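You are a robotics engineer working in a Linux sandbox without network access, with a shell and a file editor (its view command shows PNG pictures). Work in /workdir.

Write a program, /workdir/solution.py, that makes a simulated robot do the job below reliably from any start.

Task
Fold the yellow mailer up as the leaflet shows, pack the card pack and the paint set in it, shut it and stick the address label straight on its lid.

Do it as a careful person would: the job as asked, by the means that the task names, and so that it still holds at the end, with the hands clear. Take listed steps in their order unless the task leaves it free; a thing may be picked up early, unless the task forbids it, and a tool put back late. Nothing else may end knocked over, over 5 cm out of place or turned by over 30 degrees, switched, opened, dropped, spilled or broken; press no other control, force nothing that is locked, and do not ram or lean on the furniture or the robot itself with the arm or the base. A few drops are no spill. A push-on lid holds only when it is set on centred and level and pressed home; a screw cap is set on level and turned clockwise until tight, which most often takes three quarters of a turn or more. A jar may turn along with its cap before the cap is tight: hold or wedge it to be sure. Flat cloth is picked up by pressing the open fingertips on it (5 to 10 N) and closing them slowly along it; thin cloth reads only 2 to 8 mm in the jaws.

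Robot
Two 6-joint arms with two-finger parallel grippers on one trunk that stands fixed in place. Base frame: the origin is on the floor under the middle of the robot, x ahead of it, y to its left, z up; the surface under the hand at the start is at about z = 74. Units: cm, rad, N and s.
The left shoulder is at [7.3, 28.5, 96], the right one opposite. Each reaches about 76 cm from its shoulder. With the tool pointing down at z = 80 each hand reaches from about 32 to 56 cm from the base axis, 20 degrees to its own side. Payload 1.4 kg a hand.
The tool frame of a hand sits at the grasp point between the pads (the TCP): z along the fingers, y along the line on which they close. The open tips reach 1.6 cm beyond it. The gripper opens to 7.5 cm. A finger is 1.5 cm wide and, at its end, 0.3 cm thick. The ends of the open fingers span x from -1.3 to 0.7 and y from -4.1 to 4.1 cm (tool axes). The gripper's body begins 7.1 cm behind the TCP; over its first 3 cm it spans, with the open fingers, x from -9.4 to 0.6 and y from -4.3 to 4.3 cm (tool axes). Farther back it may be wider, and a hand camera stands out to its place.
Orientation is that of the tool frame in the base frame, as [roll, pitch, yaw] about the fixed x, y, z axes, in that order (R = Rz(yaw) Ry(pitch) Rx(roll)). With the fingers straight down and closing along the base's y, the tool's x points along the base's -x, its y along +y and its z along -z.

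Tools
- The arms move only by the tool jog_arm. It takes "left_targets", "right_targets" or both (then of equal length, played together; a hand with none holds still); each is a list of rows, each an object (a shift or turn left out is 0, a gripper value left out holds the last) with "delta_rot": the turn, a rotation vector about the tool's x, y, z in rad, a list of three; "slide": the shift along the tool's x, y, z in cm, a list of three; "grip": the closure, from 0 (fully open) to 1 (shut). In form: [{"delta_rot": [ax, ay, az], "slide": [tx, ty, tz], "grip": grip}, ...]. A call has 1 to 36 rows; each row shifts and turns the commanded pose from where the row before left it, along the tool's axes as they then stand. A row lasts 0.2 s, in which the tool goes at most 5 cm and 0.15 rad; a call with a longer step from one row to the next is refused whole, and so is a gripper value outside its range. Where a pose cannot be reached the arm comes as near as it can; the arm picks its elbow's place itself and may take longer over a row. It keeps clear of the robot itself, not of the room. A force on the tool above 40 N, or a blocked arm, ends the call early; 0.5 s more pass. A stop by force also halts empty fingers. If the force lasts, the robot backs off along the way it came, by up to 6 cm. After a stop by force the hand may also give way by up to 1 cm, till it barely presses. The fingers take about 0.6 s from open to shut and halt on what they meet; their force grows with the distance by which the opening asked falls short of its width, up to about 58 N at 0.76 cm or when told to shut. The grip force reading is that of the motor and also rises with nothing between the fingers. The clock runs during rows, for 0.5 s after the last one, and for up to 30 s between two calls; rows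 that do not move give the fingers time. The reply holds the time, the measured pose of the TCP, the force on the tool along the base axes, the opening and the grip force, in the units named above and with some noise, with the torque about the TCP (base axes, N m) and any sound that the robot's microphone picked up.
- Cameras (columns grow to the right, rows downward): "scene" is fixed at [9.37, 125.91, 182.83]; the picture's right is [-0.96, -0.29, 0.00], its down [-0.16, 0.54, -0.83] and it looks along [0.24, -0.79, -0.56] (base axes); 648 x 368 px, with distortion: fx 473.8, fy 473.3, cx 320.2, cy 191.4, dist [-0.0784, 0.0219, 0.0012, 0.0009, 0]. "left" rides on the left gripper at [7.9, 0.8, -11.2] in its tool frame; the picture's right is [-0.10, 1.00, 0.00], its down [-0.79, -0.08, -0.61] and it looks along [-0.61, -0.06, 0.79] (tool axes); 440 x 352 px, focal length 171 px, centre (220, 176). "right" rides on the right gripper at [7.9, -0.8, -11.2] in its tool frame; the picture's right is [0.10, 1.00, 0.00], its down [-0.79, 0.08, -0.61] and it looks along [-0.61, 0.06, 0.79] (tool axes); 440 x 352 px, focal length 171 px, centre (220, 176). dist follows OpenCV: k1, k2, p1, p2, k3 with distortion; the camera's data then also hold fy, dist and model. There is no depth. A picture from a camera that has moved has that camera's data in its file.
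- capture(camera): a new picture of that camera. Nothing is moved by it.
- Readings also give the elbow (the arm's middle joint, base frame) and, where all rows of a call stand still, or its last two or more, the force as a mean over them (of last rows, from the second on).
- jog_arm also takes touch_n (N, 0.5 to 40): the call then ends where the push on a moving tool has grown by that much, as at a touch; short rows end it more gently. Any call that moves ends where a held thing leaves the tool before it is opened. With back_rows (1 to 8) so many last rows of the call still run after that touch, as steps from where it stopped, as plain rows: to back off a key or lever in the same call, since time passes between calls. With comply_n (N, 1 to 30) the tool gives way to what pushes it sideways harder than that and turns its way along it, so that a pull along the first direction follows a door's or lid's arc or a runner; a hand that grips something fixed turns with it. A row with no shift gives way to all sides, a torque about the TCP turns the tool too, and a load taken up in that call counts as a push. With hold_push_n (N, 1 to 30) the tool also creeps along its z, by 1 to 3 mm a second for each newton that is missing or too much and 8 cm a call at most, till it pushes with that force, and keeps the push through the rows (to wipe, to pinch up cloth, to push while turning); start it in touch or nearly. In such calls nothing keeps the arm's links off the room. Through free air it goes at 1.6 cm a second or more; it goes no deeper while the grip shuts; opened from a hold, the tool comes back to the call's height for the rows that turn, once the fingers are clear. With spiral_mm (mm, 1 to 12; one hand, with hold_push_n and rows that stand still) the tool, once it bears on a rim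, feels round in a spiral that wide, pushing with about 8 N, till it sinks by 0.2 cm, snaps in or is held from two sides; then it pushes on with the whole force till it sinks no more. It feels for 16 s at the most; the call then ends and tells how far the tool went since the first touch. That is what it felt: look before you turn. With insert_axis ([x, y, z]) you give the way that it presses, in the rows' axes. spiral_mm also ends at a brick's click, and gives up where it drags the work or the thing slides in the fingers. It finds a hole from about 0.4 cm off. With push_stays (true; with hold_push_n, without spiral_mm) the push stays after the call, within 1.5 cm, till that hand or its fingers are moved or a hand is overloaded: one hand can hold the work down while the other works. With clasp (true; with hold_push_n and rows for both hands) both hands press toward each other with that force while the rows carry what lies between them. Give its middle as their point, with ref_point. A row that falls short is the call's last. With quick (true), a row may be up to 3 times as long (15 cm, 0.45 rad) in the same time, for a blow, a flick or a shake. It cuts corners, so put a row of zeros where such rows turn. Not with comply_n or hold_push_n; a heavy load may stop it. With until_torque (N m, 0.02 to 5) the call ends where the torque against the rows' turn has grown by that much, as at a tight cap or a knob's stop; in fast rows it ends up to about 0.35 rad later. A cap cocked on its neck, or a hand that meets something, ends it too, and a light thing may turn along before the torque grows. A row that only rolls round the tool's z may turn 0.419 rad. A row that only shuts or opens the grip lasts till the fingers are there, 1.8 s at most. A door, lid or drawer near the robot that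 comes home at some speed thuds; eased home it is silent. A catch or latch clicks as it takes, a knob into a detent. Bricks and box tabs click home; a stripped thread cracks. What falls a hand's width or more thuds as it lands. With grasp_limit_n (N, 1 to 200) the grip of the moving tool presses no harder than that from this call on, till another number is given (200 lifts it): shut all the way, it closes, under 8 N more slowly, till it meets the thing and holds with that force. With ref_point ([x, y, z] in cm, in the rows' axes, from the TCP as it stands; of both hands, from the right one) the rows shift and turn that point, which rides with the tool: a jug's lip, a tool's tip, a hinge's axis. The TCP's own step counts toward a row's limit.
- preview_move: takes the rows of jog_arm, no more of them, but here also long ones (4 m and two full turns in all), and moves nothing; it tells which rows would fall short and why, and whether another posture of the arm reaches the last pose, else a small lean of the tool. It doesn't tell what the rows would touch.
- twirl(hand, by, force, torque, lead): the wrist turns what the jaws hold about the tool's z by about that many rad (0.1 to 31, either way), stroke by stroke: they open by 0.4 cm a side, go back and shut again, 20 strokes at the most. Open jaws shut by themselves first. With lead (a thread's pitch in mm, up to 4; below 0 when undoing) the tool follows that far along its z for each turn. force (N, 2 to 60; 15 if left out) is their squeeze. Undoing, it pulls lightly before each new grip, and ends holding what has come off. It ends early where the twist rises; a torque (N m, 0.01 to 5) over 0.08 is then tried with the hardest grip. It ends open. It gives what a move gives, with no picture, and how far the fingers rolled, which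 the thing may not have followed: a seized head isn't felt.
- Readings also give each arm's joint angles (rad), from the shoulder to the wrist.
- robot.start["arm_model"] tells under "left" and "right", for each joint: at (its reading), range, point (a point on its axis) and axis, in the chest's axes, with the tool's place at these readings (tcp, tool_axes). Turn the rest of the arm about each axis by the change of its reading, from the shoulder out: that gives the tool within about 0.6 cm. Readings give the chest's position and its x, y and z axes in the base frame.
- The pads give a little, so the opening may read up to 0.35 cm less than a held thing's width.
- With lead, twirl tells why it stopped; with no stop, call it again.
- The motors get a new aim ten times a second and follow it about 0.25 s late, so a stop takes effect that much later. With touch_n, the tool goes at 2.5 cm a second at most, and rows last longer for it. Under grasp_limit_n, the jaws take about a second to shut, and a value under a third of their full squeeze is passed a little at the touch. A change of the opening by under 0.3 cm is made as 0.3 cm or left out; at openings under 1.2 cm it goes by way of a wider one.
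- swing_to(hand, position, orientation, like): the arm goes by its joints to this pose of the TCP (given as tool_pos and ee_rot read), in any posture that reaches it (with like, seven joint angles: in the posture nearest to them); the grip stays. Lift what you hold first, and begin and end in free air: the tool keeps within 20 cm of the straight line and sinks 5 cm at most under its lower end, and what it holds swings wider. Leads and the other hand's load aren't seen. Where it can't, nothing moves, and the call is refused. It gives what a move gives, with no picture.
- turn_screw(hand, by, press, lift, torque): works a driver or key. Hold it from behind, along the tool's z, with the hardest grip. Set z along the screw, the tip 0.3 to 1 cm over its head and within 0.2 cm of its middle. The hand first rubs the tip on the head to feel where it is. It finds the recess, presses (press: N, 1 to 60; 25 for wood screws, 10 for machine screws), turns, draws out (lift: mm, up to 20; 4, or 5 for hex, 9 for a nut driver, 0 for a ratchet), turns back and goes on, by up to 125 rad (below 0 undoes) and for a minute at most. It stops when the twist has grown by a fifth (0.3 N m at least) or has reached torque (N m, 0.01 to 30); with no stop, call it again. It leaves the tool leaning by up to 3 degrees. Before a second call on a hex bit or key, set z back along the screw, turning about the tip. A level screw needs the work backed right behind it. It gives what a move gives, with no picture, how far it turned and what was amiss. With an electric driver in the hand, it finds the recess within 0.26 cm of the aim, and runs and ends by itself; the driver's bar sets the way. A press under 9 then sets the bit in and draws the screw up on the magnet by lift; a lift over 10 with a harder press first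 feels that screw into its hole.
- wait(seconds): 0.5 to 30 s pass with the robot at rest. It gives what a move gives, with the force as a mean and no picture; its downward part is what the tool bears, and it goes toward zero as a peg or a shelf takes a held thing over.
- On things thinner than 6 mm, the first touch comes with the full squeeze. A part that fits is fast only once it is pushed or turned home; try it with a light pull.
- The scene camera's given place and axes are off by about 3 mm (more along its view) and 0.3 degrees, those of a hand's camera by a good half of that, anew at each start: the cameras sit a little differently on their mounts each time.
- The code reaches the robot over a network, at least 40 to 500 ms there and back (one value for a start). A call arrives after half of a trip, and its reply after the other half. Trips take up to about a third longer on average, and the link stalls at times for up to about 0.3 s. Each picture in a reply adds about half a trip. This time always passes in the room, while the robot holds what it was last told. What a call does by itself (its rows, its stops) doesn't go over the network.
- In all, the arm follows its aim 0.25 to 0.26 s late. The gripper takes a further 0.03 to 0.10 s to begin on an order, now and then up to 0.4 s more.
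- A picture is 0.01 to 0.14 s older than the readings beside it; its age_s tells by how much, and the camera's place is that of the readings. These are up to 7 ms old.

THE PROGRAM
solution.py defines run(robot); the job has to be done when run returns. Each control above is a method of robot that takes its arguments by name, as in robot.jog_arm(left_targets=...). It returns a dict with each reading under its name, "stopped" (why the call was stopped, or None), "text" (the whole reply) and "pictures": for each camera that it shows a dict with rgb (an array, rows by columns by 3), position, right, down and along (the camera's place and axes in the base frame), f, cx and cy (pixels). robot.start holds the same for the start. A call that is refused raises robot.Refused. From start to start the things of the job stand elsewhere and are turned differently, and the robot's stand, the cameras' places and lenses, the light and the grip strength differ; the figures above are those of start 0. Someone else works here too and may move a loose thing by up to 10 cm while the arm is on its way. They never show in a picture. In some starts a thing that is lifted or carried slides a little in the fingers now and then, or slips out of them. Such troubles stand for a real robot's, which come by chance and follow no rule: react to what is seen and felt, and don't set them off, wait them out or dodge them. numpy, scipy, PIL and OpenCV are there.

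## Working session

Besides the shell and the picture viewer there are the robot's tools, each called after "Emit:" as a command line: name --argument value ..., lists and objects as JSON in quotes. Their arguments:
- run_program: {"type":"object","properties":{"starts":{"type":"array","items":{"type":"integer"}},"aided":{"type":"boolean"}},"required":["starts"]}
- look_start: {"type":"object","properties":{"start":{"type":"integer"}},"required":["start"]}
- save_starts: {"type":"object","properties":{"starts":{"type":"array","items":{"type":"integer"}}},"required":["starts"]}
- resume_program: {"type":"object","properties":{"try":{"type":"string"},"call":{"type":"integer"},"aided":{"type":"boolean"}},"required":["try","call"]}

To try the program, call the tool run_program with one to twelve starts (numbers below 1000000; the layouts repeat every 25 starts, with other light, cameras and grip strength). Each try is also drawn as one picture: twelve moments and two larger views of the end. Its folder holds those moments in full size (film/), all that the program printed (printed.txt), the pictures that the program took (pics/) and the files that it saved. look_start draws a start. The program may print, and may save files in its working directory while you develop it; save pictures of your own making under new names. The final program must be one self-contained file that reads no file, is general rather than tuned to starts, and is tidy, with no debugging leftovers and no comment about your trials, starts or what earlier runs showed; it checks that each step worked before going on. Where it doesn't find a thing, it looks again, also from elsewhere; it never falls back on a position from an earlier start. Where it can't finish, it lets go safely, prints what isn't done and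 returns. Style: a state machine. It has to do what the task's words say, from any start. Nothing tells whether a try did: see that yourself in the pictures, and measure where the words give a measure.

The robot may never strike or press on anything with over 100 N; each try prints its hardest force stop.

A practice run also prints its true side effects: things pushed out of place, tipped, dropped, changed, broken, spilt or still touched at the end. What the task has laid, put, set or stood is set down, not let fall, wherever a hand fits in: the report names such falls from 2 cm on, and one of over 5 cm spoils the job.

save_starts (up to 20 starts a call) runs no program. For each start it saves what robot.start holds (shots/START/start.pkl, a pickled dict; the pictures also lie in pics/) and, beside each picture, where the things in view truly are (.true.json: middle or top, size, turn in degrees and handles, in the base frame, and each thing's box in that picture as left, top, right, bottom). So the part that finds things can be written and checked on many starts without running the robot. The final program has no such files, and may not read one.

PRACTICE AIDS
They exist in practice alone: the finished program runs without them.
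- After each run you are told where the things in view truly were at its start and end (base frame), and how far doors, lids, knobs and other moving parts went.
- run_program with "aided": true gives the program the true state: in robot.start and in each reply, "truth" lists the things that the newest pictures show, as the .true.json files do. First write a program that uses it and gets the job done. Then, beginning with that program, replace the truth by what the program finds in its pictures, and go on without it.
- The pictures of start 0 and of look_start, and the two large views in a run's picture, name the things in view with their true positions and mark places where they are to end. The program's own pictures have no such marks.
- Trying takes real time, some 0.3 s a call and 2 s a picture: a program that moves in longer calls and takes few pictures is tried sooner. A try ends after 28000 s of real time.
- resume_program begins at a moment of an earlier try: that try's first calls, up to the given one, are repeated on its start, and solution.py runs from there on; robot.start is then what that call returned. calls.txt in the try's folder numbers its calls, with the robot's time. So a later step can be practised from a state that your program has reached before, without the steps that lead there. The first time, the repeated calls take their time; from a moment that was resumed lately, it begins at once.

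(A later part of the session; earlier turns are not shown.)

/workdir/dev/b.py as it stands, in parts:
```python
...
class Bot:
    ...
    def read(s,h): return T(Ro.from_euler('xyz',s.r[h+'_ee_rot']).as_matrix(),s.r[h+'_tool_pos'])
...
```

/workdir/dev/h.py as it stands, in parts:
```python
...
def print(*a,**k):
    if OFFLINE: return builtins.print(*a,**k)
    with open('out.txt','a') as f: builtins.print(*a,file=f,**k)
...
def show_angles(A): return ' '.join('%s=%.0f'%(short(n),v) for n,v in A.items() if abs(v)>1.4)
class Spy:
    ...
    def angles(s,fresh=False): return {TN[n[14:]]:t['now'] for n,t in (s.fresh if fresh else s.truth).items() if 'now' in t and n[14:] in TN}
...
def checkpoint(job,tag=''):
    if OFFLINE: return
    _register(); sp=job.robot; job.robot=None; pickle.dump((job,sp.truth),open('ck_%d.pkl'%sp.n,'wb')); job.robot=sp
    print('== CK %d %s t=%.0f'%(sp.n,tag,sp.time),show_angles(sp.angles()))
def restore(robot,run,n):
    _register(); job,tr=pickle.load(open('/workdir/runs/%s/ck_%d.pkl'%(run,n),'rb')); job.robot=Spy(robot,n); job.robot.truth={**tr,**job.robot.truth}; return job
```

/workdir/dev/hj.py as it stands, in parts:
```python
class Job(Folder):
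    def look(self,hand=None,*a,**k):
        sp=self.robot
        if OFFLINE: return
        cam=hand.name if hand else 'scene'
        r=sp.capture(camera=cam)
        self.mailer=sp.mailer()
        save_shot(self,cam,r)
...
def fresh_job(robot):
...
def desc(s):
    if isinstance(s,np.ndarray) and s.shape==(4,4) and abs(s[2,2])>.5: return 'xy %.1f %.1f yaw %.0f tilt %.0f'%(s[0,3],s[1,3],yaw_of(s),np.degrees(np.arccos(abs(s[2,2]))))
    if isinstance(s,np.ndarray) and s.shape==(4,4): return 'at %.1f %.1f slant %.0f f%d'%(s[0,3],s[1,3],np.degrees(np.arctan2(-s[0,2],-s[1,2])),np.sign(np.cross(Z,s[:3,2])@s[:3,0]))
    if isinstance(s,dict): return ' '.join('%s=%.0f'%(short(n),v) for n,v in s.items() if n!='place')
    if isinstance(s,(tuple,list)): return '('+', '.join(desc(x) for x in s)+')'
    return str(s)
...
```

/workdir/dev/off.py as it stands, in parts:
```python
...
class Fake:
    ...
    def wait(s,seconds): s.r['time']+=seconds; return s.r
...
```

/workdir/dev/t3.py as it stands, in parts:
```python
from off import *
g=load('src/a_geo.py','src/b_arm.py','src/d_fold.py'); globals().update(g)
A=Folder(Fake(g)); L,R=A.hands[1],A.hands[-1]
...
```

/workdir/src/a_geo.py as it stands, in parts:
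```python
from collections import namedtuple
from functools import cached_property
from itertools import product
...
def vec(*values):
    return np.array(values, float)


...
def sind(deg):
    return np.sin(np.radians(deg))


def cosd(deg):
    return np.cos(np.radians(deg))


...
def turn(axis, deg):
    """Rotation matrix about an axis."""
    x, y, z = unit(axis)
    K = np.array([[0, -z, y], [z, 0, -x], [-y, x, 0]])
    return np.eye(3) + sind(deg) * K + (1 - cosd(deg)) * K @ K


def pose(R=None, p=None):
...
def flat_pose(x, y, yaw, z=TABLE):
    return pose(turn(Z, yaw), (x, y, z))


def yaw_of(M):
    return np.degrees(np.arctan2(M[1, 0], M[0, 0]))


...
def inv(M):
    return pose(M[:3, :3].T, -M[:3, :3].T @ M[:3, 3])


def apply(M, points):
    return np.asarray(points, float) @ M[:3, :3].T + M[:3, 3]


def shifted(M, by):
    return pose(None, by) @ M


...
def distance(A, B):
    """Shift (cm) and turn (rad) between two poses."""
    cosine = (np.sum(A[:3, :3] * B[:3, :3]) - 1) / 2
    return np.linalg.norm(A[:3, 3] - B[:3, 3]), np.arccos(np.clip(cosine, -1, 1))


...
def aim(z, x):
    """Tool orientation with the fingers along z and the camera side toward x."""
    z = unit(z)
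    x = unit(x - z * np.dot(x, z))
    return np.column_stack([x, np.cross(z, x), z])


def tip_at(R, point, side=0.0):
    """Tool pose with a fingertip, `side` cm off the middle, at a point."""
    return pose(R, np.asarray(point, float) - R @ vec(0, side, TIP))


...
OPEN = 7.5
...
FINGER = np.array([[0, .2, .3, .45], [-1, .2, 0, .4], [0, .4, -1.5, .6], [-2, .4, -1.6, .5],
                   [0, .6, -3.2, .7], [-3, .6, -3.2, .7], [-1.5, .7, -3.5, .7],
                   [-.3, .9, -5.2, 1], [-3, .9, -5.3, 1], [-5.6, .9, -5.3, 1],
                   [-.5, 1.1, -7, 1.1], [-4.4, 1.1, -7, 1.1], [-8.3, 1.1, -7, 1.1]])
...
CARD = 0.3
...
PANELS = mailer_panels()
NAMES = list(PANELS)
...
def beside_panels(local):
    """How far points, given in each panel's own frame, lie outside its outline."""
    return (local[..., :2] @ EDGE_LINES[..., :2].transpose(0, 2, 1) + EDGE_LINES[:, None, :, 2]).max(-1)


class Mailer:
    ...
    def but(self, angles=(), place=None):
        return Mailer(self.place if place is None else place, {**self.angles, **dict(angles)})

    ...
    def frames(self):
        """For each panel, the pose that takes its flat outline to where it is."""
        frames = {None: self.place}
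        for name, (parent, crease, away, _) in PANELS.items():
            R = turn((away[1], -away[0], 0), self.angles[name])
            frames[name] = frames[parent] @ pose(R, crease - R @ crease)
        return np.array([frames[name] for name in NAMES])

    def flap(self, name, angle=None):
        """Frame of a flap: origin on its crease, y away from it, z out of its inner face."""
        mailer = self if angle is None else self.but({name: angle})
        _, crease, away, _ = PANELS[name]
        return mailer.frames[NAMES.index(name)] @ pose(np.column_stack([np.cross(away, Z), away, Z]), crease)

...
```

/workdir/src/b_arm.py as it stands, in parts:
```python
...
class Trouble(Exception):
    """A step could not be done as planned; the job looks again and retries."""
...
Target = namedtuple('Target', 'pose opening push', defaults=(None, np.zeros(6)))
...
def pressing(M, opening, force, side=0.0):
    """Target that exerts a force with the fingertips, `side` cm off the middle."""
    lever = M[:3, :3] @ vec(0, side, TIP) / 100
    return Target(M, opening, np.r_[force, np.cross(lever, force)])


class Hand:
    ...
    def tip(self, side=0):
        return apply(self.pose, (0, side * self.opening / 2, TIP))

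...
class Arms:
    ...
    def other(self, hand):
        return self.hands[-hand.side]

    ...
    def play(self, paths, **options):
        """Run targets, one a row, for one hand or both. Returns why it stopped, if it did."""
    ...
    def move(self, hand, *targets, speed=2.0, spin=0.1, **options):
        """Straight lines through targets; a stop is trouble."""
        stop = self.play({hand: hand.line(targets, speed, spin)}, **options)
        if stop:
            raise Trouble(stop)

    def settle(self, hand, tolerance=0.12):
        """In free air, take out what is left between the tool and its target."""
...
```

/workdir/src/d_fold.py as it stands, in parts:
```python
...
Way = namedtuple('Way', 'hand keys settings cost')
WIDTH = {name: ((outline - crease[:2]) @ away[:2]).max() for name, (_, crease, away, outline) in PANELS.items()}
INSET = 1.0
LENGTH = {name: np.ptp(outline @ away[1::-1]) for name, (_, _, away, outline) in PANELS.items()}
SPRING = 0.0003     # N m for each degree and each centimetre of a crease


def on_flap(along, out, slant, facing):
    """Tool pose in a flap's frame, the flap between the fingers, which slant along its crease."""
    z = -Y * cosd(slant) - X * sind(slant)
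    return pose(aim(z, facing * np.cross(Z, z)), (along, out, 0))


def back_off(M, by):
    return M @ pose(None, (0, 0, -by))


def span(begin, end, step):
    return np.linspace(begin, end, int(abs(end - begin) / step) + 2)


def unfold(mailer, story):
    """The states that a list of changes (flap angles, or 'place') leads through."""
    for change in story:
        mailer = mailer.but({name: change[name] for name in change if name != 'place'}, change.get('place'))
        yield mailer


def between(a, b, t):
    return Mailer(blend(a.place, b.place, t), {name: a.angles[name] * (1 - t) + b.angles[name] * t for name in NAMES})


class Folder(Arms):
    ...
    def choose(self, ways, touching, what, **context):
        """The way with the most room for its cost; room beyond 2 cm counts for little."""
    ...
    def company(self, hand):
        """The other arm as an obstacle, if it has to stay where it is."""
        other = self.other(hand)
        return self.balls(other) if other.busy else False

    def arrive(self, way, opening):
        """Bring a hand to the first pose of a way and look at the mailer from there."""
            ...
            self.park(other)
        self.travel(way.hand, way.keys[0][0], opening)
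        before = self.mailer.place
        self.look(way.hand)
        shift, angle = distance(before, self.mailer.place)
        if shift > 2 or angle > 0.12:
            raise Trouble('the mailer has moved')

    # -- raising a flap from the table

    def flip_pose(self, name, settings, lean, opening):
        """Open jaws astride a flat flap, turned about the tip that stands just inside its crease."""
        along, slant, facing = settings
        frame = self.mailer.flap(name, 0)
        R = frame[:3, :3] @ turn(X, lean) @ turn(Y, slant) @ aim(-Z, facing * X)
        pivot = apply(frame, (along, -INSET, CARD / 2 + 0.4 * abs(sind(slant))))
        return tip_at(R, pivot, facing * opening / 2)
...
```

```bash
cd /workdir/runs; cat 024_start1/out.txt | cut -c1-200; echo; cat 024_start26/out.txt| cut -c1-200; echo; cat 024_start51/out.txt| cut -c1-200
```

```text
 > drag the mailer left (xy 0.0 0.0 yaw -90 tilt 0, (xy 41.0 0.0 yaw -92 tilt 0)) ease [8.6 4.5 4.5]
#1 2s r [30.9 -6.4 19.5] miss [ 0.07 -0.1 0. ] 0.3° F [-0. 2. 1.] o7.50 
#2 4s l [-0.1 -0. 6.5] miss [-0.12 -0.02 0.19] 0.6° F [-0. -0. 0.] o6.01 
#4 5s l [-0.1 0.1 1.1] miss [-0.09 0.06 0.08] 0.4° F [-0. 1. 2.] o6.01 
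#5 6s l [0. 0.1 1.1] miss [0.03 0.06 0.09] 0.4° F [-1. -2. 1.] o6.01 
#6 8s l [-0. 0. 0.4] miss [-0.02 0. 0.12] 0.1° F [-1. -1. 9.] o6.01 
#7 10s l [1.5 4.1 0.5] miss [ 0.01 -0.18 0.15] 0.5° F [-3. -8. 7.] o6.01 |box 1.2 2.8 -0.1 -1° t0 
#8 12s l [-0. -0.2 6.9] miss [-0.04 -0.18 -0.39] 0.5° F [1. 2. 0.] o6.01 |box -0.3 -1.3 -0.1 3° t0 
thinks [40.82 -0.01] -91.56926315611885
 => drag  [39.5  0.3] -89
== CK 9 drag t=12 
 > raise a flap right ((4.5, -25, -1), 38) ease [6.8 4.2 4.3]
#10 15s l [-29.2 -8. 19.8] miss [ 0.16 -0.02 0.29] 0.4° F [1. 3. 1.] o6.01 
#11 18s r [-4.5 -8.7 4.4] miss [-0.01 -0.05 -0.04] 0.4° F [ 3. -3. -0.] o7.50 
#13 19s r [-4.5 -8.6 1.1] miss [-0.02 0.02 0.09] 0.4° F [-0. 2. 1.] o7.50 
#14 21s r [-4.4 -9. 0.4] miss [ 0.09 -0.38 0.06] 1.1° F [-1. 2. 16.] o7.46 
#15 27s r [-4.3 -8.7 0.3] miss [ 0.2 -0.32 0.02] 1.3° F [ 0. -1. 18.] o6.86 
#16 31s r [-4.2 -7.2 2. ] miss [ 0.27 0.45 -0.59] 1.4° F [-1. 1. 15.] o4.54 fr=11 
#17 33s r [-2.4 -6.1 5.9] miss [-0.01 -0.05 -0.3 ] 0.4° F [-3. 5. -1.] o7.48 
 => fr=11
 > raise a flap left ((-4.5, 25, 1), 38) ease [5.9 3.8 4.3]
#19 36s r [29.6 -8.8 19.4] miss [-0.1 0.01 -0.09] 0.4° F [-0. 1. -0.] o7.48 
#20 39s l [ 4.8 -8.8 4.5] miss [ 0.35 -0.14 -0. ] 0.4° F [ 2. 0. -1.] o7.50 
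#22 40s l [ 4.7 -8.8 0.8] miss [ 0.16 -0.17 -0.16] 0.2° F [-1. 0. 0.] o7.50 
#23 41s l [ 4.6 -8.7 0.8] miss [ 0.07 -0.07 -0.16] 0.3° F [ 2. 1. -1.] o7.50 
#24 42s l [ 4.3 -8.8 0.7] miss [-0.16 -0.12 -0.29] 0.3° F [3. 2. 1.] o7.50 
#25 43s l [ 4.2 -8.9 0.8] miss [-0.32 -0.22 -0.21] 0.8° F [-0. 1. -1.] o7.50 
#26 44s l [ 4.4 -8.9 0.6] miss [-0.08 -0.27 0.28] 0.9° F [-1. 1. 18.] o7.48 
#27 50s l [ 4.3 -8.6 0.6] miss [-0.18 -0.24 0.25] 0.8° F [-0. -0. 18.] o6.62 
#28 54s l [ 4.5 -7.8 2.7] miss [-0.02 -0.27 0.17] 0.5° F [-2. -4. 16.] o5.60 fr=49 
#29 56s l [ 2.2 -6. 6.4] miss [-0.16 0.11 0.19] 0.3° F [ 3. 4. -1.] o7.50 fr=20 
 => fr=20
 > raise a flap right ((4.5, -25, -1), 38) ease [5.  3.6 4.3]
#31 59s l [-29.3 -7.6 19.4] miss [ 0.09 0.49 -0.07] 0.9° F [0. 2. 1.] o7.50 
#32 62s r [-4.5 -8.5 4.4] miss [-0.03 0.21 -0.05] 0.3° F [-1. -0. 0.] o7.48 
#34 64s r [-4.5 -8.6 1.2] miss [0.03 0.04 0.18] 0.2° F [0. 2. 1.] o7.48 
#35 64s r [-4.6 -8.7 1.1] miss [-0.11 -0.03 0.06] 0.2° F [1. 1. 0.] o7.48 
#36 65s r [-4.3 -8.9 0.8] miss [ 0.21 -0.25 -0.19] 0.6° F [-1. 1. 0.] o7.48 
#37 66s r [-4.4 -8.6 0.9] miss [ 0.09 0.02 -0.06] 0.4° F [ 2. -2. 1.] o7.48 
#38 68s r [-4.3 -9.1 0.3] miss [ 0.17 -0.47 -0.02] 1.3° F [-1. 3. 17.] o7.43 
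#39 74s r [-4.4 -8.7 0.4] miss [ 0.08 -0.45 0.06] 1.0° F [ 1. -1. 19.] o6.51 
#40 78s r [-4.3 -7.8 2.3] miss [ 0.2 -0.32 -0.14] 1.3° F [ 1. -3. 17.] o5.43 fr=60 
#41 80s r [-2.4 -6.2 5.9] miss [-0.05 -0.09 -0.29] 0.2° F [-2. 3. -1.] o7.48 fr=26 
 => fr=26
  best [-0.1 -0.1 -0.1 -1.2] right (at -4.5 5.1 slant -42 f1, (fr=122)) j6:-1.2 reach:-0.8
TROUBLE no room to pinch a flap

 > drag the mailer left (xy 0.0 0.0 yaw -90 tilt 0, (xy 37.5 -2.5 yaw -113 tilt 0)) ease [8.6 4.5 4.5]
#1 2s r [30.9 -6.3 19.5] miss [ 0.06 -0.01 0.04] 0.2° F [-0. 2. 1.] o7.50 
#2 4s l [-0.1 -0. 6.4] miss [-0.12 -0.03 0.1 ] 0.6° F [-3. -4. 0.] o6.00 
#4 5s l [-0. 0.1 1.1] miss [-0.01 0.09 0.12] 0.3° F [-1. -0. 1.] o6.00 
#5 6s l [-0.1 -0.1 1. ] miss [-0.09 -0.09 -0.04] 0.4° F [-2. -1. 0.] o6.00 
#6 7s l [-0.1 -0.1 0.8] miss [-0.06 -0.09 -0.19] 0.0° F [ 1. 3. -1.] o6.00 
#7 8s l [-0.1 -0.2 0.9] miss [-0.07 -0.17 -0.09] 0.3° F [ 0. 1. -1.] o6.00 
#8 9s l [0.1 0.1 0.4] miss [0.08 0.08 0.12] 0.5° F [-1. -0. 9.] o5.98 
#9 11s l [4. 0.6 0.4] miss [ 0.06 -0.08 0.13] 1.1° F [-7. -3. 8.] o6.02 |box 2.4 0.9 -0.1 -5° t0 
#10 13s l [-0.2 -0.2 6.8] miss [-0.16 -0.23 -0.48] 0.7° F [-1. -1. -1.] o6.00 |box -1.6 -0.3 -0.1 19° t0 
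thinks [37.42 -2.57] -111.86033788289103
 => drag  [37.7 -1. ] -93
== CK 11 drag t=13 
  best [ 5.6  4.2 -1.5] right ((-0.5, 25, 1), 31) reach:-1.5 j3:2.7
TROUBLE no room to raise a flap

 > raise a flap right ((2.5, 0, 1), 45) ease [6.  3.3 2.8]
#1 2s l [-28.4 -4.4 19.5] miss [-0.04 0.2 0.04] 0.3° F [1. 3. 1.] o7.51 
#2 4s r [18.8 -2.5 4.4] miss [-0.03 0.05 0.1 ] 0.3° F [1. 1. 2.] o7.51 
#4 5s r [18.8 -2.5 0.9] miss [-0.05 0.03 0.13] 0.3° F [-1. -0. 2.] o7.51 
#5 6s r [18.9 -2.6 0.7] miss [ 0.02 -0.1 -0.11] 0.3° F [-1. 2. 0.] o7.51 
#6 7s r [18.9 -2.5 0.8] miss [ 0.04 -0. -0.02] 0.2° F [-0. -3. 0.] o7.51 
#7 9s r [18.9 -2.5 0.1] miss [ 0.07 0. -0.01] 0.6° F [-2. -1. 19.] o7.45 
#8 14s r [18.7 -2.5 0.1] miss [ 0.18 -0.05 -0.03] 0.7° F [ 1. 1. 18.] o7.04 
#9 20s r [16.8 -2.5 1.4] miss [-0.8 0.05 -1.44] 2.6° F [-1. 0. 12.] o2.55 
#10 22s r [15.7 -2.6 6.3] miss [ 0.36 -0.09 -0.27] 0.6° F [-3. 2. -2.] o7.51 
 => 
 > raise a flap right ((2.5, 0, 1), 45) ease [6.  3.3 2.6]
#12 24s r [18.8 -2.6 4.2] miss [-0.05 -0.12 -0.15] 0.5° F [-0. 1. 0.] o7.51 
#14 25s r [18.9 -2.6 0.9] miss [ 0.05 -0.12 0.02] 0.2° F [-1. -0. 1.] o7.51 
#15 26s r [19. -2.8 0.7] miss [ 0.11 -0.32 -0.14] 0.8° F [ 1. -1. 0.] o7.51 
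#16 27s r [18.8 -2.5 0.7] miss [-0.08 0. -0.14] 0.2° F [-0. -1. -1.] o7.51 
#17 28s r [18.9 -2.6 0.8] miss [ 0.08 -0.06 -0.08] 0.3° F [-1. 0. -1.] o7.51 
#18 29s r [18.9 -2.5 0.2] miss [ 0.05 0.01 -0.03] 0.1° F [-1. 0. 18.] o7.51 
#19 35s r [18.6 -2.6 0.1] miss [ 0.01 -0.1 -0.04] 0.7° F [ 2. 1. 18.] o7.11 
#20 40s r [17.9 -2.6 2.7] miss [ 0.33 -0.12 -0.12] 0.8° F [ 2. -1. 15.] o5.78 Ri=46 Rr=2 |box -0.3 0.0 0.0 -0° t0 
#21 42s r [15.5 -2.5 6.3] miss [ 0.25 0.01 -0.23] 0.4° F [-3. 3. -2.] o7.51 Rr=-1 Ri=19 |box -0.3 0.0 0.0 -0° t0 
 => Ri=19
 > raise a flap right ((2.5, 0, 1), 45) ease [5.9 3.3 2.9]
#23 44s r [18.9 -2.5 4.1] miss [ 0.05 0.01 -0.13] 0.3° F [-1. 2. -0.] o7.51 
#25 46s r [18.9 -2.5 0.8] miss [ 0.08 -0.04 0.03] 0.3° F [-1. -1. 1.] o7.51 
#26 47s r [19. -2.6 0.1] miss [ 0.16 -0.11 0.05] 1.3° F [-4. -1. 19.] o7.45 
#27 50s r [18.6 -2.7 0.1] miss [ 0.18 -0.19 0.03] 1.1° F [ 0. -1. 16.] o5.51 Ri=30 Rr=4 |box 0.4 -0.0 0.0 -0° t0 
#28 54s r [16.3 -2.7 0.6] miss [-0.76 -0.15 -1.65] 2.8° F [ 3. -2. 12.] o0.24 Ri=118 Rr=13 |box 0.5 0.1 0.0 -0° t0 
#29 57s r [15.5 -2.4 6.3] miss [ 0.12 0.06 -0.27] 0.3° F [-3. 3. -1.] o7.51 Ri=60 Rr=1 |box 0.3 -0.0 0.0 -0° t0 
 => Ri=60
 > pinch a flap right (at 2.5 5.0 slant 0 f1, (Ri=62 Rr=62)) ease [7.9 4.4 3.6 4.1]
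#31 60s r [20.6 -2.5 8.4] miss [ 0.01 -0.03 -0.07] 0.3° F [-1. 3. -1.] o2.99 
#33 62s r [17.8 -2.5 3.1] miss [ 0.05 -0.02 -0.01] 0.1° F [ 1. -1. 1.] o2.99 
#34 64s r [17.6 -2.6 3.1] miss [-0.16 -0.1 -0.09] 0.7° F [0. 1. 1.] o0.24 
#35 68s r [13.7 -2.5 3.1] miss [-0.05 -0.01 -0.45] 0.9° F [ 3. -1. 3.] o0.24 Ri=117 Rr=7 |box -0.4 0.1 0.0 -0° t0 
#36 72s r [10. -2.6 1.1] miss [-0.07 -0.07 -0.41] 0.3° F [ 2. -2. 0.] o4.22 Ri=82 Rr=3 |box -4.2 0.3 0.0 -0° t0 
#38 75s r [11.8 -2.6 3.5] miss [-0.21 -0.05 -0.24] 0.5° F [-2. 2. -1.] o4.22 Ri=66 Rr=2 |box -4.5 0.1 0.0 -1° t0 
#39 76s r [12. -2.8 9.5] miss [ 0. -0.26 -0.19] 0.6° F [ 1. -1. -1.] o5.34 Ri=63 |box -4.5 0.1 0.0 -1° t0 
 => inner Ri=63 [36.8  5.9] -90
== CK 40 inner t=76 Ri=63
 > roll a side wall right (0, 0, 1) ease [7.9 4.6 7.2 7.3 7.9 8.2 6.8 5.3 4.4]
#41 79s r [21.2 -0.1 7.2] miss [-0.01 -0.05 -0.1 ] 0.5° F [-1. -1. 1.] o3.03 
#43 82s r [19.8 -0.1 2.9] miss [ 0.04 -0.05 0.04] 0.3° F [0. 1. 1.] o3.03 
#44 84s r [17.6 -0.2 4.6] miss [ 0.2 -0.18 -0.26] 1.0° F [ 1. 2. -1.] o4.05 Ri=66 |box -1.9 -0.3 0.0 1° t0 
#45 86s r [12.5 -0.1 6.3] miss [ 0.08 -0.06 -0.02] 0.5° F [0. 2. 0.] o5.24 Ri=71 Ro=2 |box -3.1 -0.5 0.0 1° t0 
#46 87s r [10.1 -0.2 6.9] miss [ 0.32 -0.25 -0.12] 1.0° F [ 2. -3. 1.] o5.24 Ri=81 Rr=3 Ro=5 |box -3.6 -0.7 0.3 2° t2 
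#47 89s r [ 7.9 -0.4 6.7] miss [ 0.78 -0.39 -0.02] 1.8° F [ 2. 0. -0.] o5.24 Ri=98 Ro=8 Rr=6 |box -3.7 -0.7 0.6 1° t3 
#48 91s r [ 8. -0.4 5. ] miss [ 0.76 -0.39 0.05] 1.7° F [ 4. -4. 1.] o4.96 Ri=101 |box -3.7 -0.7 0.0 1° t0 
#49 94s r [ 8.4 -0.2 3.5] miss [ 0.71 -0.24 0.18] 1.5° F [0. 0. 2.] o3.71 Ri=117 Ro=-0 Rr=8 |box -3.7 -0.7 -0.1 1° t0 
#50 96s r [ 9. -0.3 2.6] miss [ 0.65 -0.27 0.23] 1.5° F [ 0. -1. 2.] o2.35 Ri=127 |box -3.7 -0.7 -0.1 1° t0 
#51 97s r [11.8 -0.4 3.9] miss [ 2.82 -0.36 1.92] 5.8° F [1. 5. 8.] o0.20 Ri=97 Rr=-1 |box -3.7 -0.7 0.0 1° t0 
#52 100s r [9.6 0.2 9.8] miss [ 0.59 0.21 -0.22] 1.2° F [ 1. -0. -1.] o4.05 Ri=71 Rr=1 |box -3.7 -1.0 0.0 1° t0 
 => roll Ri=71 [35.8  9.6] -89
== CK 53 roll t=100 Ri=71
```

```bash
cd /workdir; cp src/d_fold.py dev/d_old.py; python3 - <<'E'
s=open('src/d_fold.py').read()
a=s.index("    # -- raising a flap from the table")
s=s[:a]+'''    def story_keys(self, name, grasp, begin, story):
        states = list(unfold(begin, story))
        states += [between(a, b, 0.5) for a, b in zip([begin] + states, states)]
        return [(state.flap(name) @ grasp, CARD, state) for state in states]

    # -- raising a flap from the table

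    def astride(self, name, stance, inset, lean, opening):
        """Jaws astride a crease, one fingertip on the card `inset` inside it, leaning inward about that tip."""
        along, slant, facing = stance
        frame = self.mailer.flap(name, 0)
        R = frame[:3, :3] @ turn(X, lean) @ turn(Y, slant) @ aim(-Z, facing * X)
        return tip_at(R, apply(frame, (along, -inset, CARD / 2 + 0.4 * abs(sind(slant)))), facing * opening / 2)

    def pinning(self, name, stance, inset, lean, opening, force=16):
        return pressing(self.astride(name, stance, inset, lean, opening), opening, -force * Z, stance[2] * opening / 2)

    def root_grasp(self, name, stance):
        return inv(self.mailer.flap(name, 90)) @ self.astride(name, stance, CARD / 2, 0, CARD)

    def plan_sweep(self, name, hands, alongs, stories=((),)):
        """A stance in which to sweep a flap up, and then to lead it through one of the stories."""
        ways = []
        for stance in product(alongs, (0, 12, -12, 25, -25), (1, -1)):
            start, grasp = self.astride(name, stance, INSET, 0, OPEN), self.root_grasp(name, stance)
            for (rank, story), lean in product(enumerate(stories), (42, 36, 30)):
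                keys = [(shifted(start, 5 * Z), OPEN, self.mailer), (start, OPEN, self.mailer),
                        (self.astride(name, stance, INSET, lean, OPEN), OPEN, self.mailer.but({name: lean}))]
                keys += self.story_keys(name, grasp, self.mailer.but({name: 90}), story)
                ways += [Way(hand, keys, (stance, lean, story), abs(stance[1]) / 40 + (42 - lean) / 25 + 0.2 * rank)
                         for hand in hands]
        parent = PANELS[name][0]
        return self.choose(ways, ['table', name, parent, PANELS[parent][0]], 'raise a flap', partner=self.company(hands[0]))

    def sweep(self, name, way):
        """Pin the card with one finger, catch the flap's edge with the other and rock it up until the jaws hold it."""
        hand, (stance, lean, _) = way.hand, way.settings
        self.arrive(way, OPEN)
        at = partial(self.pinning, name, stance, INSET)
        self.move(hand, shifted(at(-3, OPEN).pose, 0.7 * Z))
        self.settle(hand)
        self.move(hand, at(-3, OPEN, 0), at(-3, OPEN), speed=0.7)
        for tilt in (-3, -3, -4, -2.2, -3, -3.5):
            self.move(hand, at(tilt, OPEN), spin=0.14)
            reach = WIDTH[name] + INSET
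            self.play({hand: [at(tilt, reach)._replace(opening=0)]}, grasp_limit_n=13)
            self.clench(hand)
            if hand.opening > 2:
                self.play({hand: [at(angle, hand.opening)._replace(opening=0) for angle in span(tilt, lean, 3.5)]})
                self.clench(hand)
            hand.target = hand.target._replace(opening=hand.opening)
            if 0.12 < hand.opening < 2:
                break
            self.move(hand, at(lean, OPEN))
        else:
            self.move(hand, at(0, OPEN), at(0, OPEN, 0), shifted(at(0, OPEN).pose, 6 * Z))
            raise Trouble('the flap did not come up')
        self.move(hand, at(10, hand.opening)._replace(opening=0), spin=0.14)
        self.mailer, self.rests = self.mailer.but({name: 100}), {**self.mailer.angles, name: 55}
        grasp = self.root_grasp(name, stance)
        self.grip(hand, name, grasp)

    def clench(self, hand):
        """Wait until closing jaws stand still."""
        for _ in range(4):
            before = hand.opening
            self.wait(0.5)
            if abs(hand.opening - before) < 0.06:
                return

    def squeeze_over(self, hand, name, stance, lean, angle):
        """Pin the card well inside a standing flap and squeeze the flap down toward that finger."""
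        gap = 180 - angle
        inset = min((WIDTH[name] * cosd(gap + lean) + 0.3) / cosd(lean), 4.6)
        opening = (inset * sind(gap) + 0.1) / sind(gap + lean)
        at = partial(self.pinning, name, stance, inset)
        hand.busy = None
        wide = self.astride(name, stance, 3.0, 0, OPEN)
        self.move(hand, Target(shifted(wide, 0.6 * Z), OPEN), shifted(at(0, OPEN).pose, 0.6 * Z), at(3, OPEN, 0), at(3, OPEN), speed=1.0)
        self.move(hand, at(lean, inset / cosd(lean) + 0.8), at(lean, opening - 0.2), grasp_limit_n=20)
        self.wait(1)
        self.move(hand, at(lean, 6.5), at(3, OPEN), at(3, OPEN, 0), shifted(at(3, OPEN).pose, 7 * Z))
        self.mailer = self.mailer.but({name: 0.56 * angle})

    # -- leading a pinched flap

    def grip(self, hand, name, grasp):
        M = self.mailer.flap(name) @ grasp
        self.move(hand, pressing(M, 0, -2 * Z), grasp_limit_n=45)
        self.clench(hand)
        if not 0.12 < hand.opening < 0.8:
            raise Trouble('the flap is not between the fingers')
        hand.busy = name, grasp

    def bending(self, mailer, name, point, held):
        """Force and moment at a point of a flap that keep its creases bent as they are."""
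        screws, moments = [], []
        while name != 'base':
            angle, frame = mailer.angles[name], mailer.flap(name)
            give = 7 + 0.42 * abs(angle)
            self.rests[name] = np.clip(self.rests[name], angle - give, angle + give)
            if name[0] != 'rim':
                screws.append(np.r_[np.cross(frame[:3, 0], point - frame[:3, 3]) / 100, frame[:3, 0]])
                moments.append(SPRING * LENGTH[name] * (angle - self.rests[name]))
            name = PANELS[name][0]
        scale = np.repeat((1.0 if held else 0.0, 0.04), 3)
        return scale * np.linalg.lstsq(np.array(screws) * scale, moments, rcond=0.1)[0]

    def lead(self, hand, story, press=3):
        """Take the pinched flap through a story."""
        name, grasp = hand.busy
        held = bool(self.other(hand).busy)
        targets = []
        for state in unfold(self.mailer, story):
            shift, angle = distance(self.mailer.flap(name) @ grasp, state.flap(name) @ grasp)
            for t in span(0, 1, 1 / (max(angle / 0.07, shift / 1.0) + 0.1))[1:]:
                now = between(self.mailer, state, t)
                target = pressing(now.flap(name) @ grasp, 0, -press * Z)
                targets.append(target._replace(push=target.push + self.bending(now, name, target.pose[:3, 3], held)))
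            self.mailer = state
        self.move(hand, *targets)

    def relax(self, hand, names):
        """Ease the creases back to where they will rest."""
        self.lead(hand, [{name: self.rests[name] for name in names}], press=0)

    def let_go(self, hand):
        M, hand.busy = hand.target.pose, None
        self.move(hand, Target(M, 0), Target(M, 3), Target(M, 3), back_off(M, 7))

    # -- holding the mailer down

    def plan_hold(self, spots, besides):
        """Shut fingers on a spot of the mailer, out of the way that the other hand will work in."""
        hand = self.other(besides[0].hand)
        keys = [key for way in besides for key in way.keys]
        balls = [self.balls(besides[0].hand, M, opening) for M, opening, _ in keys]
        partner = np.vstack([b[0] for b in balls]), np.concatenate([b[1] for b in balls])
        ways = []
        for (rank, spot), ahead, inward, roll in product(enumerate(spots), (0, 0.3, 0.6), (0, 0.3, 0.6), range(-90, 91, 30)):
            R = aim(vec(ahead, -inward * hand.side, -1), turn(Z, roll) @ -X)
            M = tip_at(R, apply(self.mailer.place, (*spot, CARD + 0.1)))
            states = [besides[0].keys[0][2]] + [way.keys[len(way.keys) // 2][2] for way in besides]
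            ways.append(Way(hand, [(shifted(M, 6 * Z), 0.5, self.mailer)] + [(M, 0.5, state) for state in states],
                            inv(self.mailer.place) @ M, 0.6 * np.hypot(ahead, inward) + 0.2 * rank))
        return self.choose(ways, ['table', 'base', ('outer', -hand.side)], 'hold the mailer down', partner=partner)

    def hold_down(self, way, force=18):
        hand = way.hand
        self.arrive(way, 0.5)
        M = self.mailer.place @ way.settings
        self.move(hand, shifted(M, 0.7 * Z), M, pressing(M, 0.5, -force * Z), speed=1.5)
        hand.busy = True

    def lift_off(self, hand):
        M, hand.busy = hand.target.pose, None
        self.move(hand, M, shifted(M, 7 * Z))

    # -- turning an ear in

    def behind(self, mailer, name, R, spot):
        """Shut fingers that just touch the outer face of a flap, their tips near a spot of it."""
        M = tip_at(R, apply(mailer.flap(name), (*spot, 0)))
        balls = np.vstack([FINGER, FINGER * (1, -1, 1, 1)])
        local = mailer.local(apply(M, balls[:, :3]))
        index = NAMES.index(name)
        near = beside_panels(local)[index] < 0.5
        return shifted(M, -(local[index, :, 2] + balls[:, 3])[near].max() * mailer.frames[index][:3, 2])

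    def plan_ear(self, name, hand, angle):
        wall, side = PANELS[name][0], name[1]
        rest, begin = self.mailer.angles[wall], self.mailer.angles[name]
        low = 0.4 * side * (1 if wall == 'back' else -1)
        states = [self.mailer.but({name: a, wall: rest - 12 * np.clip((a - 90) / 60, 0, 1)}) for a in span(begin - 14, angle, 14)]
        ways = []
        for ahead, inward, roll in product((0, 0.2, 0.4), (0, 0.2, 0.4), range(-90, 91, 30)):
            R = aim(vec(ahead, -inward * hand.side, -1), turn(Z, roll) @ -X)
            keys = [(self.behind(state, name, R, (low, 4.0)), 0, state) for state in states]
            keys.insert(0, (shifted(keys[0][0], 5 * Z), 0, self.mailer))
            ways.append(Way(hand, keys[:2] + keys[3:-1:3] + keys[-1:], (R, low, angle), np.hypot(ahead, inward)))
        return self.choose(ways, [name], 'turn an ear in', partner=self.company(hand))

    def turn_ear(self, name, way):
        hand, (R, low, angle) = way.hand, way.settings
        self.arrive(way, 0)
        wall = PANELS[name][0]
        rest, begin = self.mailer.angles[wall], self.mailer.angles[name]

        def at(a, force):
            state = self.mailer.but({name: a, wall: rest - 12 * np.clip((a - 90) / 60, 0, 1)})
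            return pressing(self.behind(state, name, R, (low, 4.0)), 0, force * state.flap(name)[:3, 2])

        self.move(hand, shifted(at(begin - 14, 0).pose, 4 * Z), at(begin - 14, 0), *(at(a, 1.5) for a in span(begin, angle, 12)))
        self.wait(1)
        self.move(hand, *(at(a, 0) for a in span(angle, 72, 18)[1:]), shifted(at(72, 0).pose, 6 * Z))
        self.mailer = self.mailer.but({name: 0.56 * angle})

    # -- rolling a side wall over

    def cup(self, side, stance, outer, bent, opening=None):
        """Jaws round a side wall: one fingertip under the outer wall, one on the inner wall."""
        along, slant, facing = stance
        rim = np.clip((bent - 135) * 2, 0, 90)
        mailer = self.mailer.but({('outer', side): outer, ('rim', side): rim, ('inner', side): bent - rim})
        flat = mailer.flap(('outer', side), 0)
        low = apply(mailer.flap(('outer', side)), (along * side, np.interp(bent, (135, 180), (3.6, 2.0)), -CARD / 2))
        high = apply(mailer.flap(('inner', side)), (along * side, 4.2, -CARD / 2))
        _, across, up = flat[:3, :3].T @ (high - low)
        lean = np.clip(np.degrees(np.arctan2(up, -across)), 0, 45)
        opening = opening or up * sind(lean) - across * cosd(lean)
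        R = flat[:3, :3] @ turn(X, -lean) @ turn(Y, -slant * side) @ aim(-Z, facing * X)
        return tip_at(R, low, -facing * opening / 2), opening, mailer

    def cup_path(self, side, stance, step):
        outer = self.mailer.angles['outer', side]
        bent = self.mailer.angles['rim', side] + self.mailer.angles['inner', side]
        keys = [self.cup(side, stance, a, bent, np.interp(a, (outer, 91), (OPEN, 6.4))) for a in span(outer - 8, 91, step)]
        keys += [self.cup(side, stance, 91, a) for a in span(max(bent, 85), 180, step)]
        return [(back_off(keys[0][0], 7), OPEN, self.mailer)] + keys

    def plan_roll(self, hand, side):
        ways = [Way(hand, self.cup_path(side, stance, 35), stance, abs(stance[1]) / 50 + abs(stance[0]) / 5)
                for stance in product((0, 1), (0, 10, 20, 30, -10), (1, -1))]
        touching = ['table', 'base'] + [(part, side) for part in ('outer', 'rim', 'inner', 'front ear', 'back ear')]
        return self.choose(ways, touching, 'roll a side wall', partner=self.company(hand))

    def roll(self, side, way):
        """Stand the outer wall up, fold the inner wall down over the ears and squeeze it home."""
        hand = way.hand
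        self.arrive(way, OPEN)
        keys = self.cup_path(side, way.settings, 8)
        inward = -side * self.mailer.place[:3, 0]
        targets = [pressing(M, opening, 2 * inward * (i > 1)) for i, (M, opening, _) in enumerate(keys)]
        for i in range(0, len(targets), 4):
            self.move(hand, *targets[i:i + 4], grasp_limit_n=40)
        M = keys[-1][0]
        self.move(hand, Target(M, 0))
        self.move(hand, pressing(M, 0, -12 * Z), pressing(M, 0, -12 * Z))
        self.move(hand, Target(M, 0), Target(M, 4), back_off(M, 8))
'''
a=s.index("def on_flap("); b=s.index("def back_off(")
s=s[:a]+s[b:]
s=s.replace("SPRING = 0.0003 ","SPRING = 0.00022")
open('src/d_fold.py','w').write(s)
s=open('src/a_geo.py').read()
s=s.replace("from functools import cached_property","from functools import cached_property, partial")
open('src/a_geo.py','w').write(s)
E
cat > dev/x5.py <<'E'

def done(job,h,tag):
    job.look(h); print(' =>',tag,show_angles(job.mailer.angles),job.mailer.place[:2,3],round(yaw_of(job.mailer.place))); checkpoint(job,tag)
def s_front(job,L,R):
    place=flat_pose(36,-3,-108)
    w=job.plan_sweep('front',[R,L],[-4.5,4.5],[[{'place':place},{'front':a}] for a in (128,122,116)])
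    job.sweep('front',w); h=w.hand
    job.lead(h,w.settings[2][:1],press=0); job.lead(h,w.settings[2][1:],press=6); job.relax(h,['front']); job.look(h)
    job.squeeze_over(h,'front',w.settings[0],30,156); done(job,h,'front')
def s_wing(job,h,s):
    n=('wing',s)
    w=job.plan_sweep(n,[h],[0,1.*s],[[{n:a}] for a in (128,122,116)])
    job.sweep(n,w); job.lead(h,w.settings[2],press=6); job.relax(h,[n]); job.look(h)
    job.squeeze_over(h,n,w.settings[0],30,156); done(job,h,'wing')
def s_back(job,h,s):
    n=('wing',s)
    st=[[{n:122},{n:wa,'back':psi},{'back':100,'lid':psi-100},{'back':152,'lid':psi-152}] for psi in (50,40,60) for wa in (80,60)]
    w=job.plan_sweep(n,[h],[1.*s,0],st)
    hw=job.plan_hold([(-3*s,-2),(-5*s,-2),(-7*s,-2)],[w])
    job.hold_down(hw); job.sweep(n,w); checkpoint(job,'swept')
    for c in w.settings[2]: job.lead(h,[c],press=0)
    job.relax(h,['back','lid',n]); job.let_go(h); job.lift_off(hw.hand); done(job,h,'back')
def s_ears(job,h,s):
    ns=[('front ear',s),('back ear',s)]
    ws=[job.plan_ear(n,h,160) for n in ns]
    hw=job.plan_hold([(-5*s,0),(-7*s,0),(-12*s,0)],ws); job.hold_down(hw)
    for n,w in zip(ns,ws): job.turn_ear(n,w); job.look(h); print(' =>',show_angles(job.mailer.angles))
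    job.lift_off(hw.hand); done(job,h,'ears')
def s_side(job,h,s):
    n=('inner',s); o=('outer',s)
    w=job.plan_sweep(n,[h],[0,2*s,-2*s],[[{n:a},{o:45,n:a-45},{o:88,n:a-88}] for a in (138,132,126,120)])
    m=job.mailer; job.mailer=m.but({n:72,o:42}); rw=job.plan_roll(h,s); job.mailer=m
    hw=job.plan_hold([(-3*s,0),(-5*s,0),(-7*s,0)],[w,rw]); job.hold_down(hw)
    job.sweep(n,w)
    for c in w.settings[2]: job.lead(h,[c],press=0)
    job.relax(h,[n,o]); job.let_go(h); done(job,h,'lifted')
def s_roll(job,h,s):
    job.roll(s,job.plan_roll(h,s)); job.lift_off(job.other(h)); done(job,h,'rolled')
PLANS={0:[s_front,lambda j,L,R:s_back(j,R,1),lambda j,L,R:s_ears(j,R,1),lambda j,L,R:s_ears(j,L,-1),lambda j,L,R:s_side(j,R,1),lambda j,L,R:s_roll(j,R,1)],
 1:[lambda j,L,R:s_side(j,R,1),lambda j,L,R:s_roll(j,R,1)]}
FROM=None
def main(robot):
    job=restore(robot,*FROM[:2]) if FROM else fresh_job(robot); L,R=job.hands[1],job.hands[-1]
    for f in PLANS[VAR][FROM[2] if FROM else 0:]: f(job,L,R)
E
cd dev; for v in 0 1; do echo VAR $v; VAR=$v ./o x5.py; done
```

```text
VAR 0
 > raise a flap right ((-4.5, 0, -1), 30, (, fr=128)) ease [4.5 4.1 3.7 2.6 2.6 2.6 2.6]
 => front fr=87 [36. -3.] -108
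 > raise a flap right ((0, 25, 1), 42, (Rw=122, Rw=80 ba=40, ba=100 li=-60, ba=152 li=-112)) ease [4.5 2.5 0.5 3.4 3.4 0.5 1.3 3.4 3.4 2.3 0.2]
 > hold the mailer down left xy -7.4 -2.1 yaw -44 tilt 17 ease [3.4 1.9 1.8]
 => back fr=87 ba=81 li=-58 Rw=64 [36. -3.] -108
 > turn an ear in right ([[-0.   -1.    0.  ]
 [-0.93  0.    0.37]
 [-0.37  0.   -0.93]], -0.4, 160) ease [3.1 2.  2.2 2.3 3.  2.9 1.4]
 > turn an ear in right ([[-0.    1.    0.  ]
 [ 0.98  0.    0.2 ]
 [ 0.2   0.   -0.98]], 0.4, 160) ease [2.1 2.4 2.8 2.6 1.8 0.9 0.6]
 > hold the mailer down left xy -5.6 -0.6 yaw -92 tilt 34 ease [2.4 2.4 2.4 2.4]
 => fr=87 ba=81 li=-58 Rfe=90 Rw=64
 => fr=87 ba=81 li=-58 Rfe=90 Rbe=90 Rw=64
 => ears fr=87 ba=81 li=-58 Rfe=90 Rbe=90 Rw=64 [36. -3.] -108
 > turn an ear in left ([[-0.5  -0.87  0.  ]
 [-0.87  0.5   0.  ]
 [ 0.    0.   -1.  ]], 0.4, 160) ease [3.3 2.6 3.2 3.  3.1 2.7 1.3]
 > turn an ear in left ([[-0.53 -0.85  0.  ]
 [-0.79  0.49 -0.37]
 [ 0.32 -0.2  -0.93]], -0.4, 160) ease [1.4 1.6 3.1 3.4 3.3 2.5 1.1]
 > hold the mailer down right xy 12.4 0.1 yaw -130 tilt 17 ease [3.4 2.  2.  2. ]
 => fr=87 ba=81 li=-58 Rfe=90 Rbe=90 Rw=64 Lfe=90
 => fr=87 ba=81 li=-58 Rfe=90 Rbe=90 Rw=64 Lfe=90 Lbe=90
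 => ears fr=87 ba=81 li=-58 Rfe=90 Rbe=90 Rw=64 Lfe=90 Lbe=90 [36. -3.] -108
 > raise a flap right ((-2, 25, 1), 30, (Ri=120, Ro=45 Ri=75, Ro=88 Ri=32)) ease [0.2 0.2 0.4 0.2 2.4 1.9 1.8 1.9 2.1]
  best [ 1.6  1.9  2.3  2.4  2.2  1.6  0.4 -0. ] right (1, 0, 1) Rw/finger12:-0.0 trunk/cam:5.0
TROUBLE no room to roll a side wall
cpu 4.72066068649292
VAR 1
 > raise a flap right ((0, 12, 1), 42, (Ri=126, Ro=45 Ri=81, Ro=88 Ri=38)) ease [6.2 4.7 3.1 2.8 2.8 2.8 2.8 2.8 2.8]
 > roll a side wall right (0, 0, 1) ease [8.8 2.5 5.4 6.2 6.2 5.6 4.9 4.3]
 > hold the mailer down left xy -7.8 -0.7 yaw -38 tilt 40 ease [2.5 2.9 2.9 2.9]
 => lifted Ro=44 Ri=61 [36.7  1.4] -88
 > roll a side wall right (0, 0, 1) ease [8.9 1.7 4.5 6.2 6.2 5.6 4.9 4.3]
 => rolled Ro=44 Ri=61 [36.7  1.4] -88
cpu 1.6909656524658203
```

```bash
cd /workdir; sed -i "s/for part in ('outer', 'rim', 'inner', 'front ear', 'back ear')\]/for part in ('outer', 'rim', 'inner', 'front ear', 'back ear', 'wing')]/" src/d_fold.py; sed -i "s/^    if isinstance(s,dict): return/    if isinstance(s,np.ndarray) and s.shape==(3,3): return 'yaw %.0f tilt %.0f'%(yaw_of(s),np.degrees(np.arccos(abs(s[2,2]))))\n&/" dev/hj.py; dev/mk dev/x5.py
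```

```text
(no output)
```

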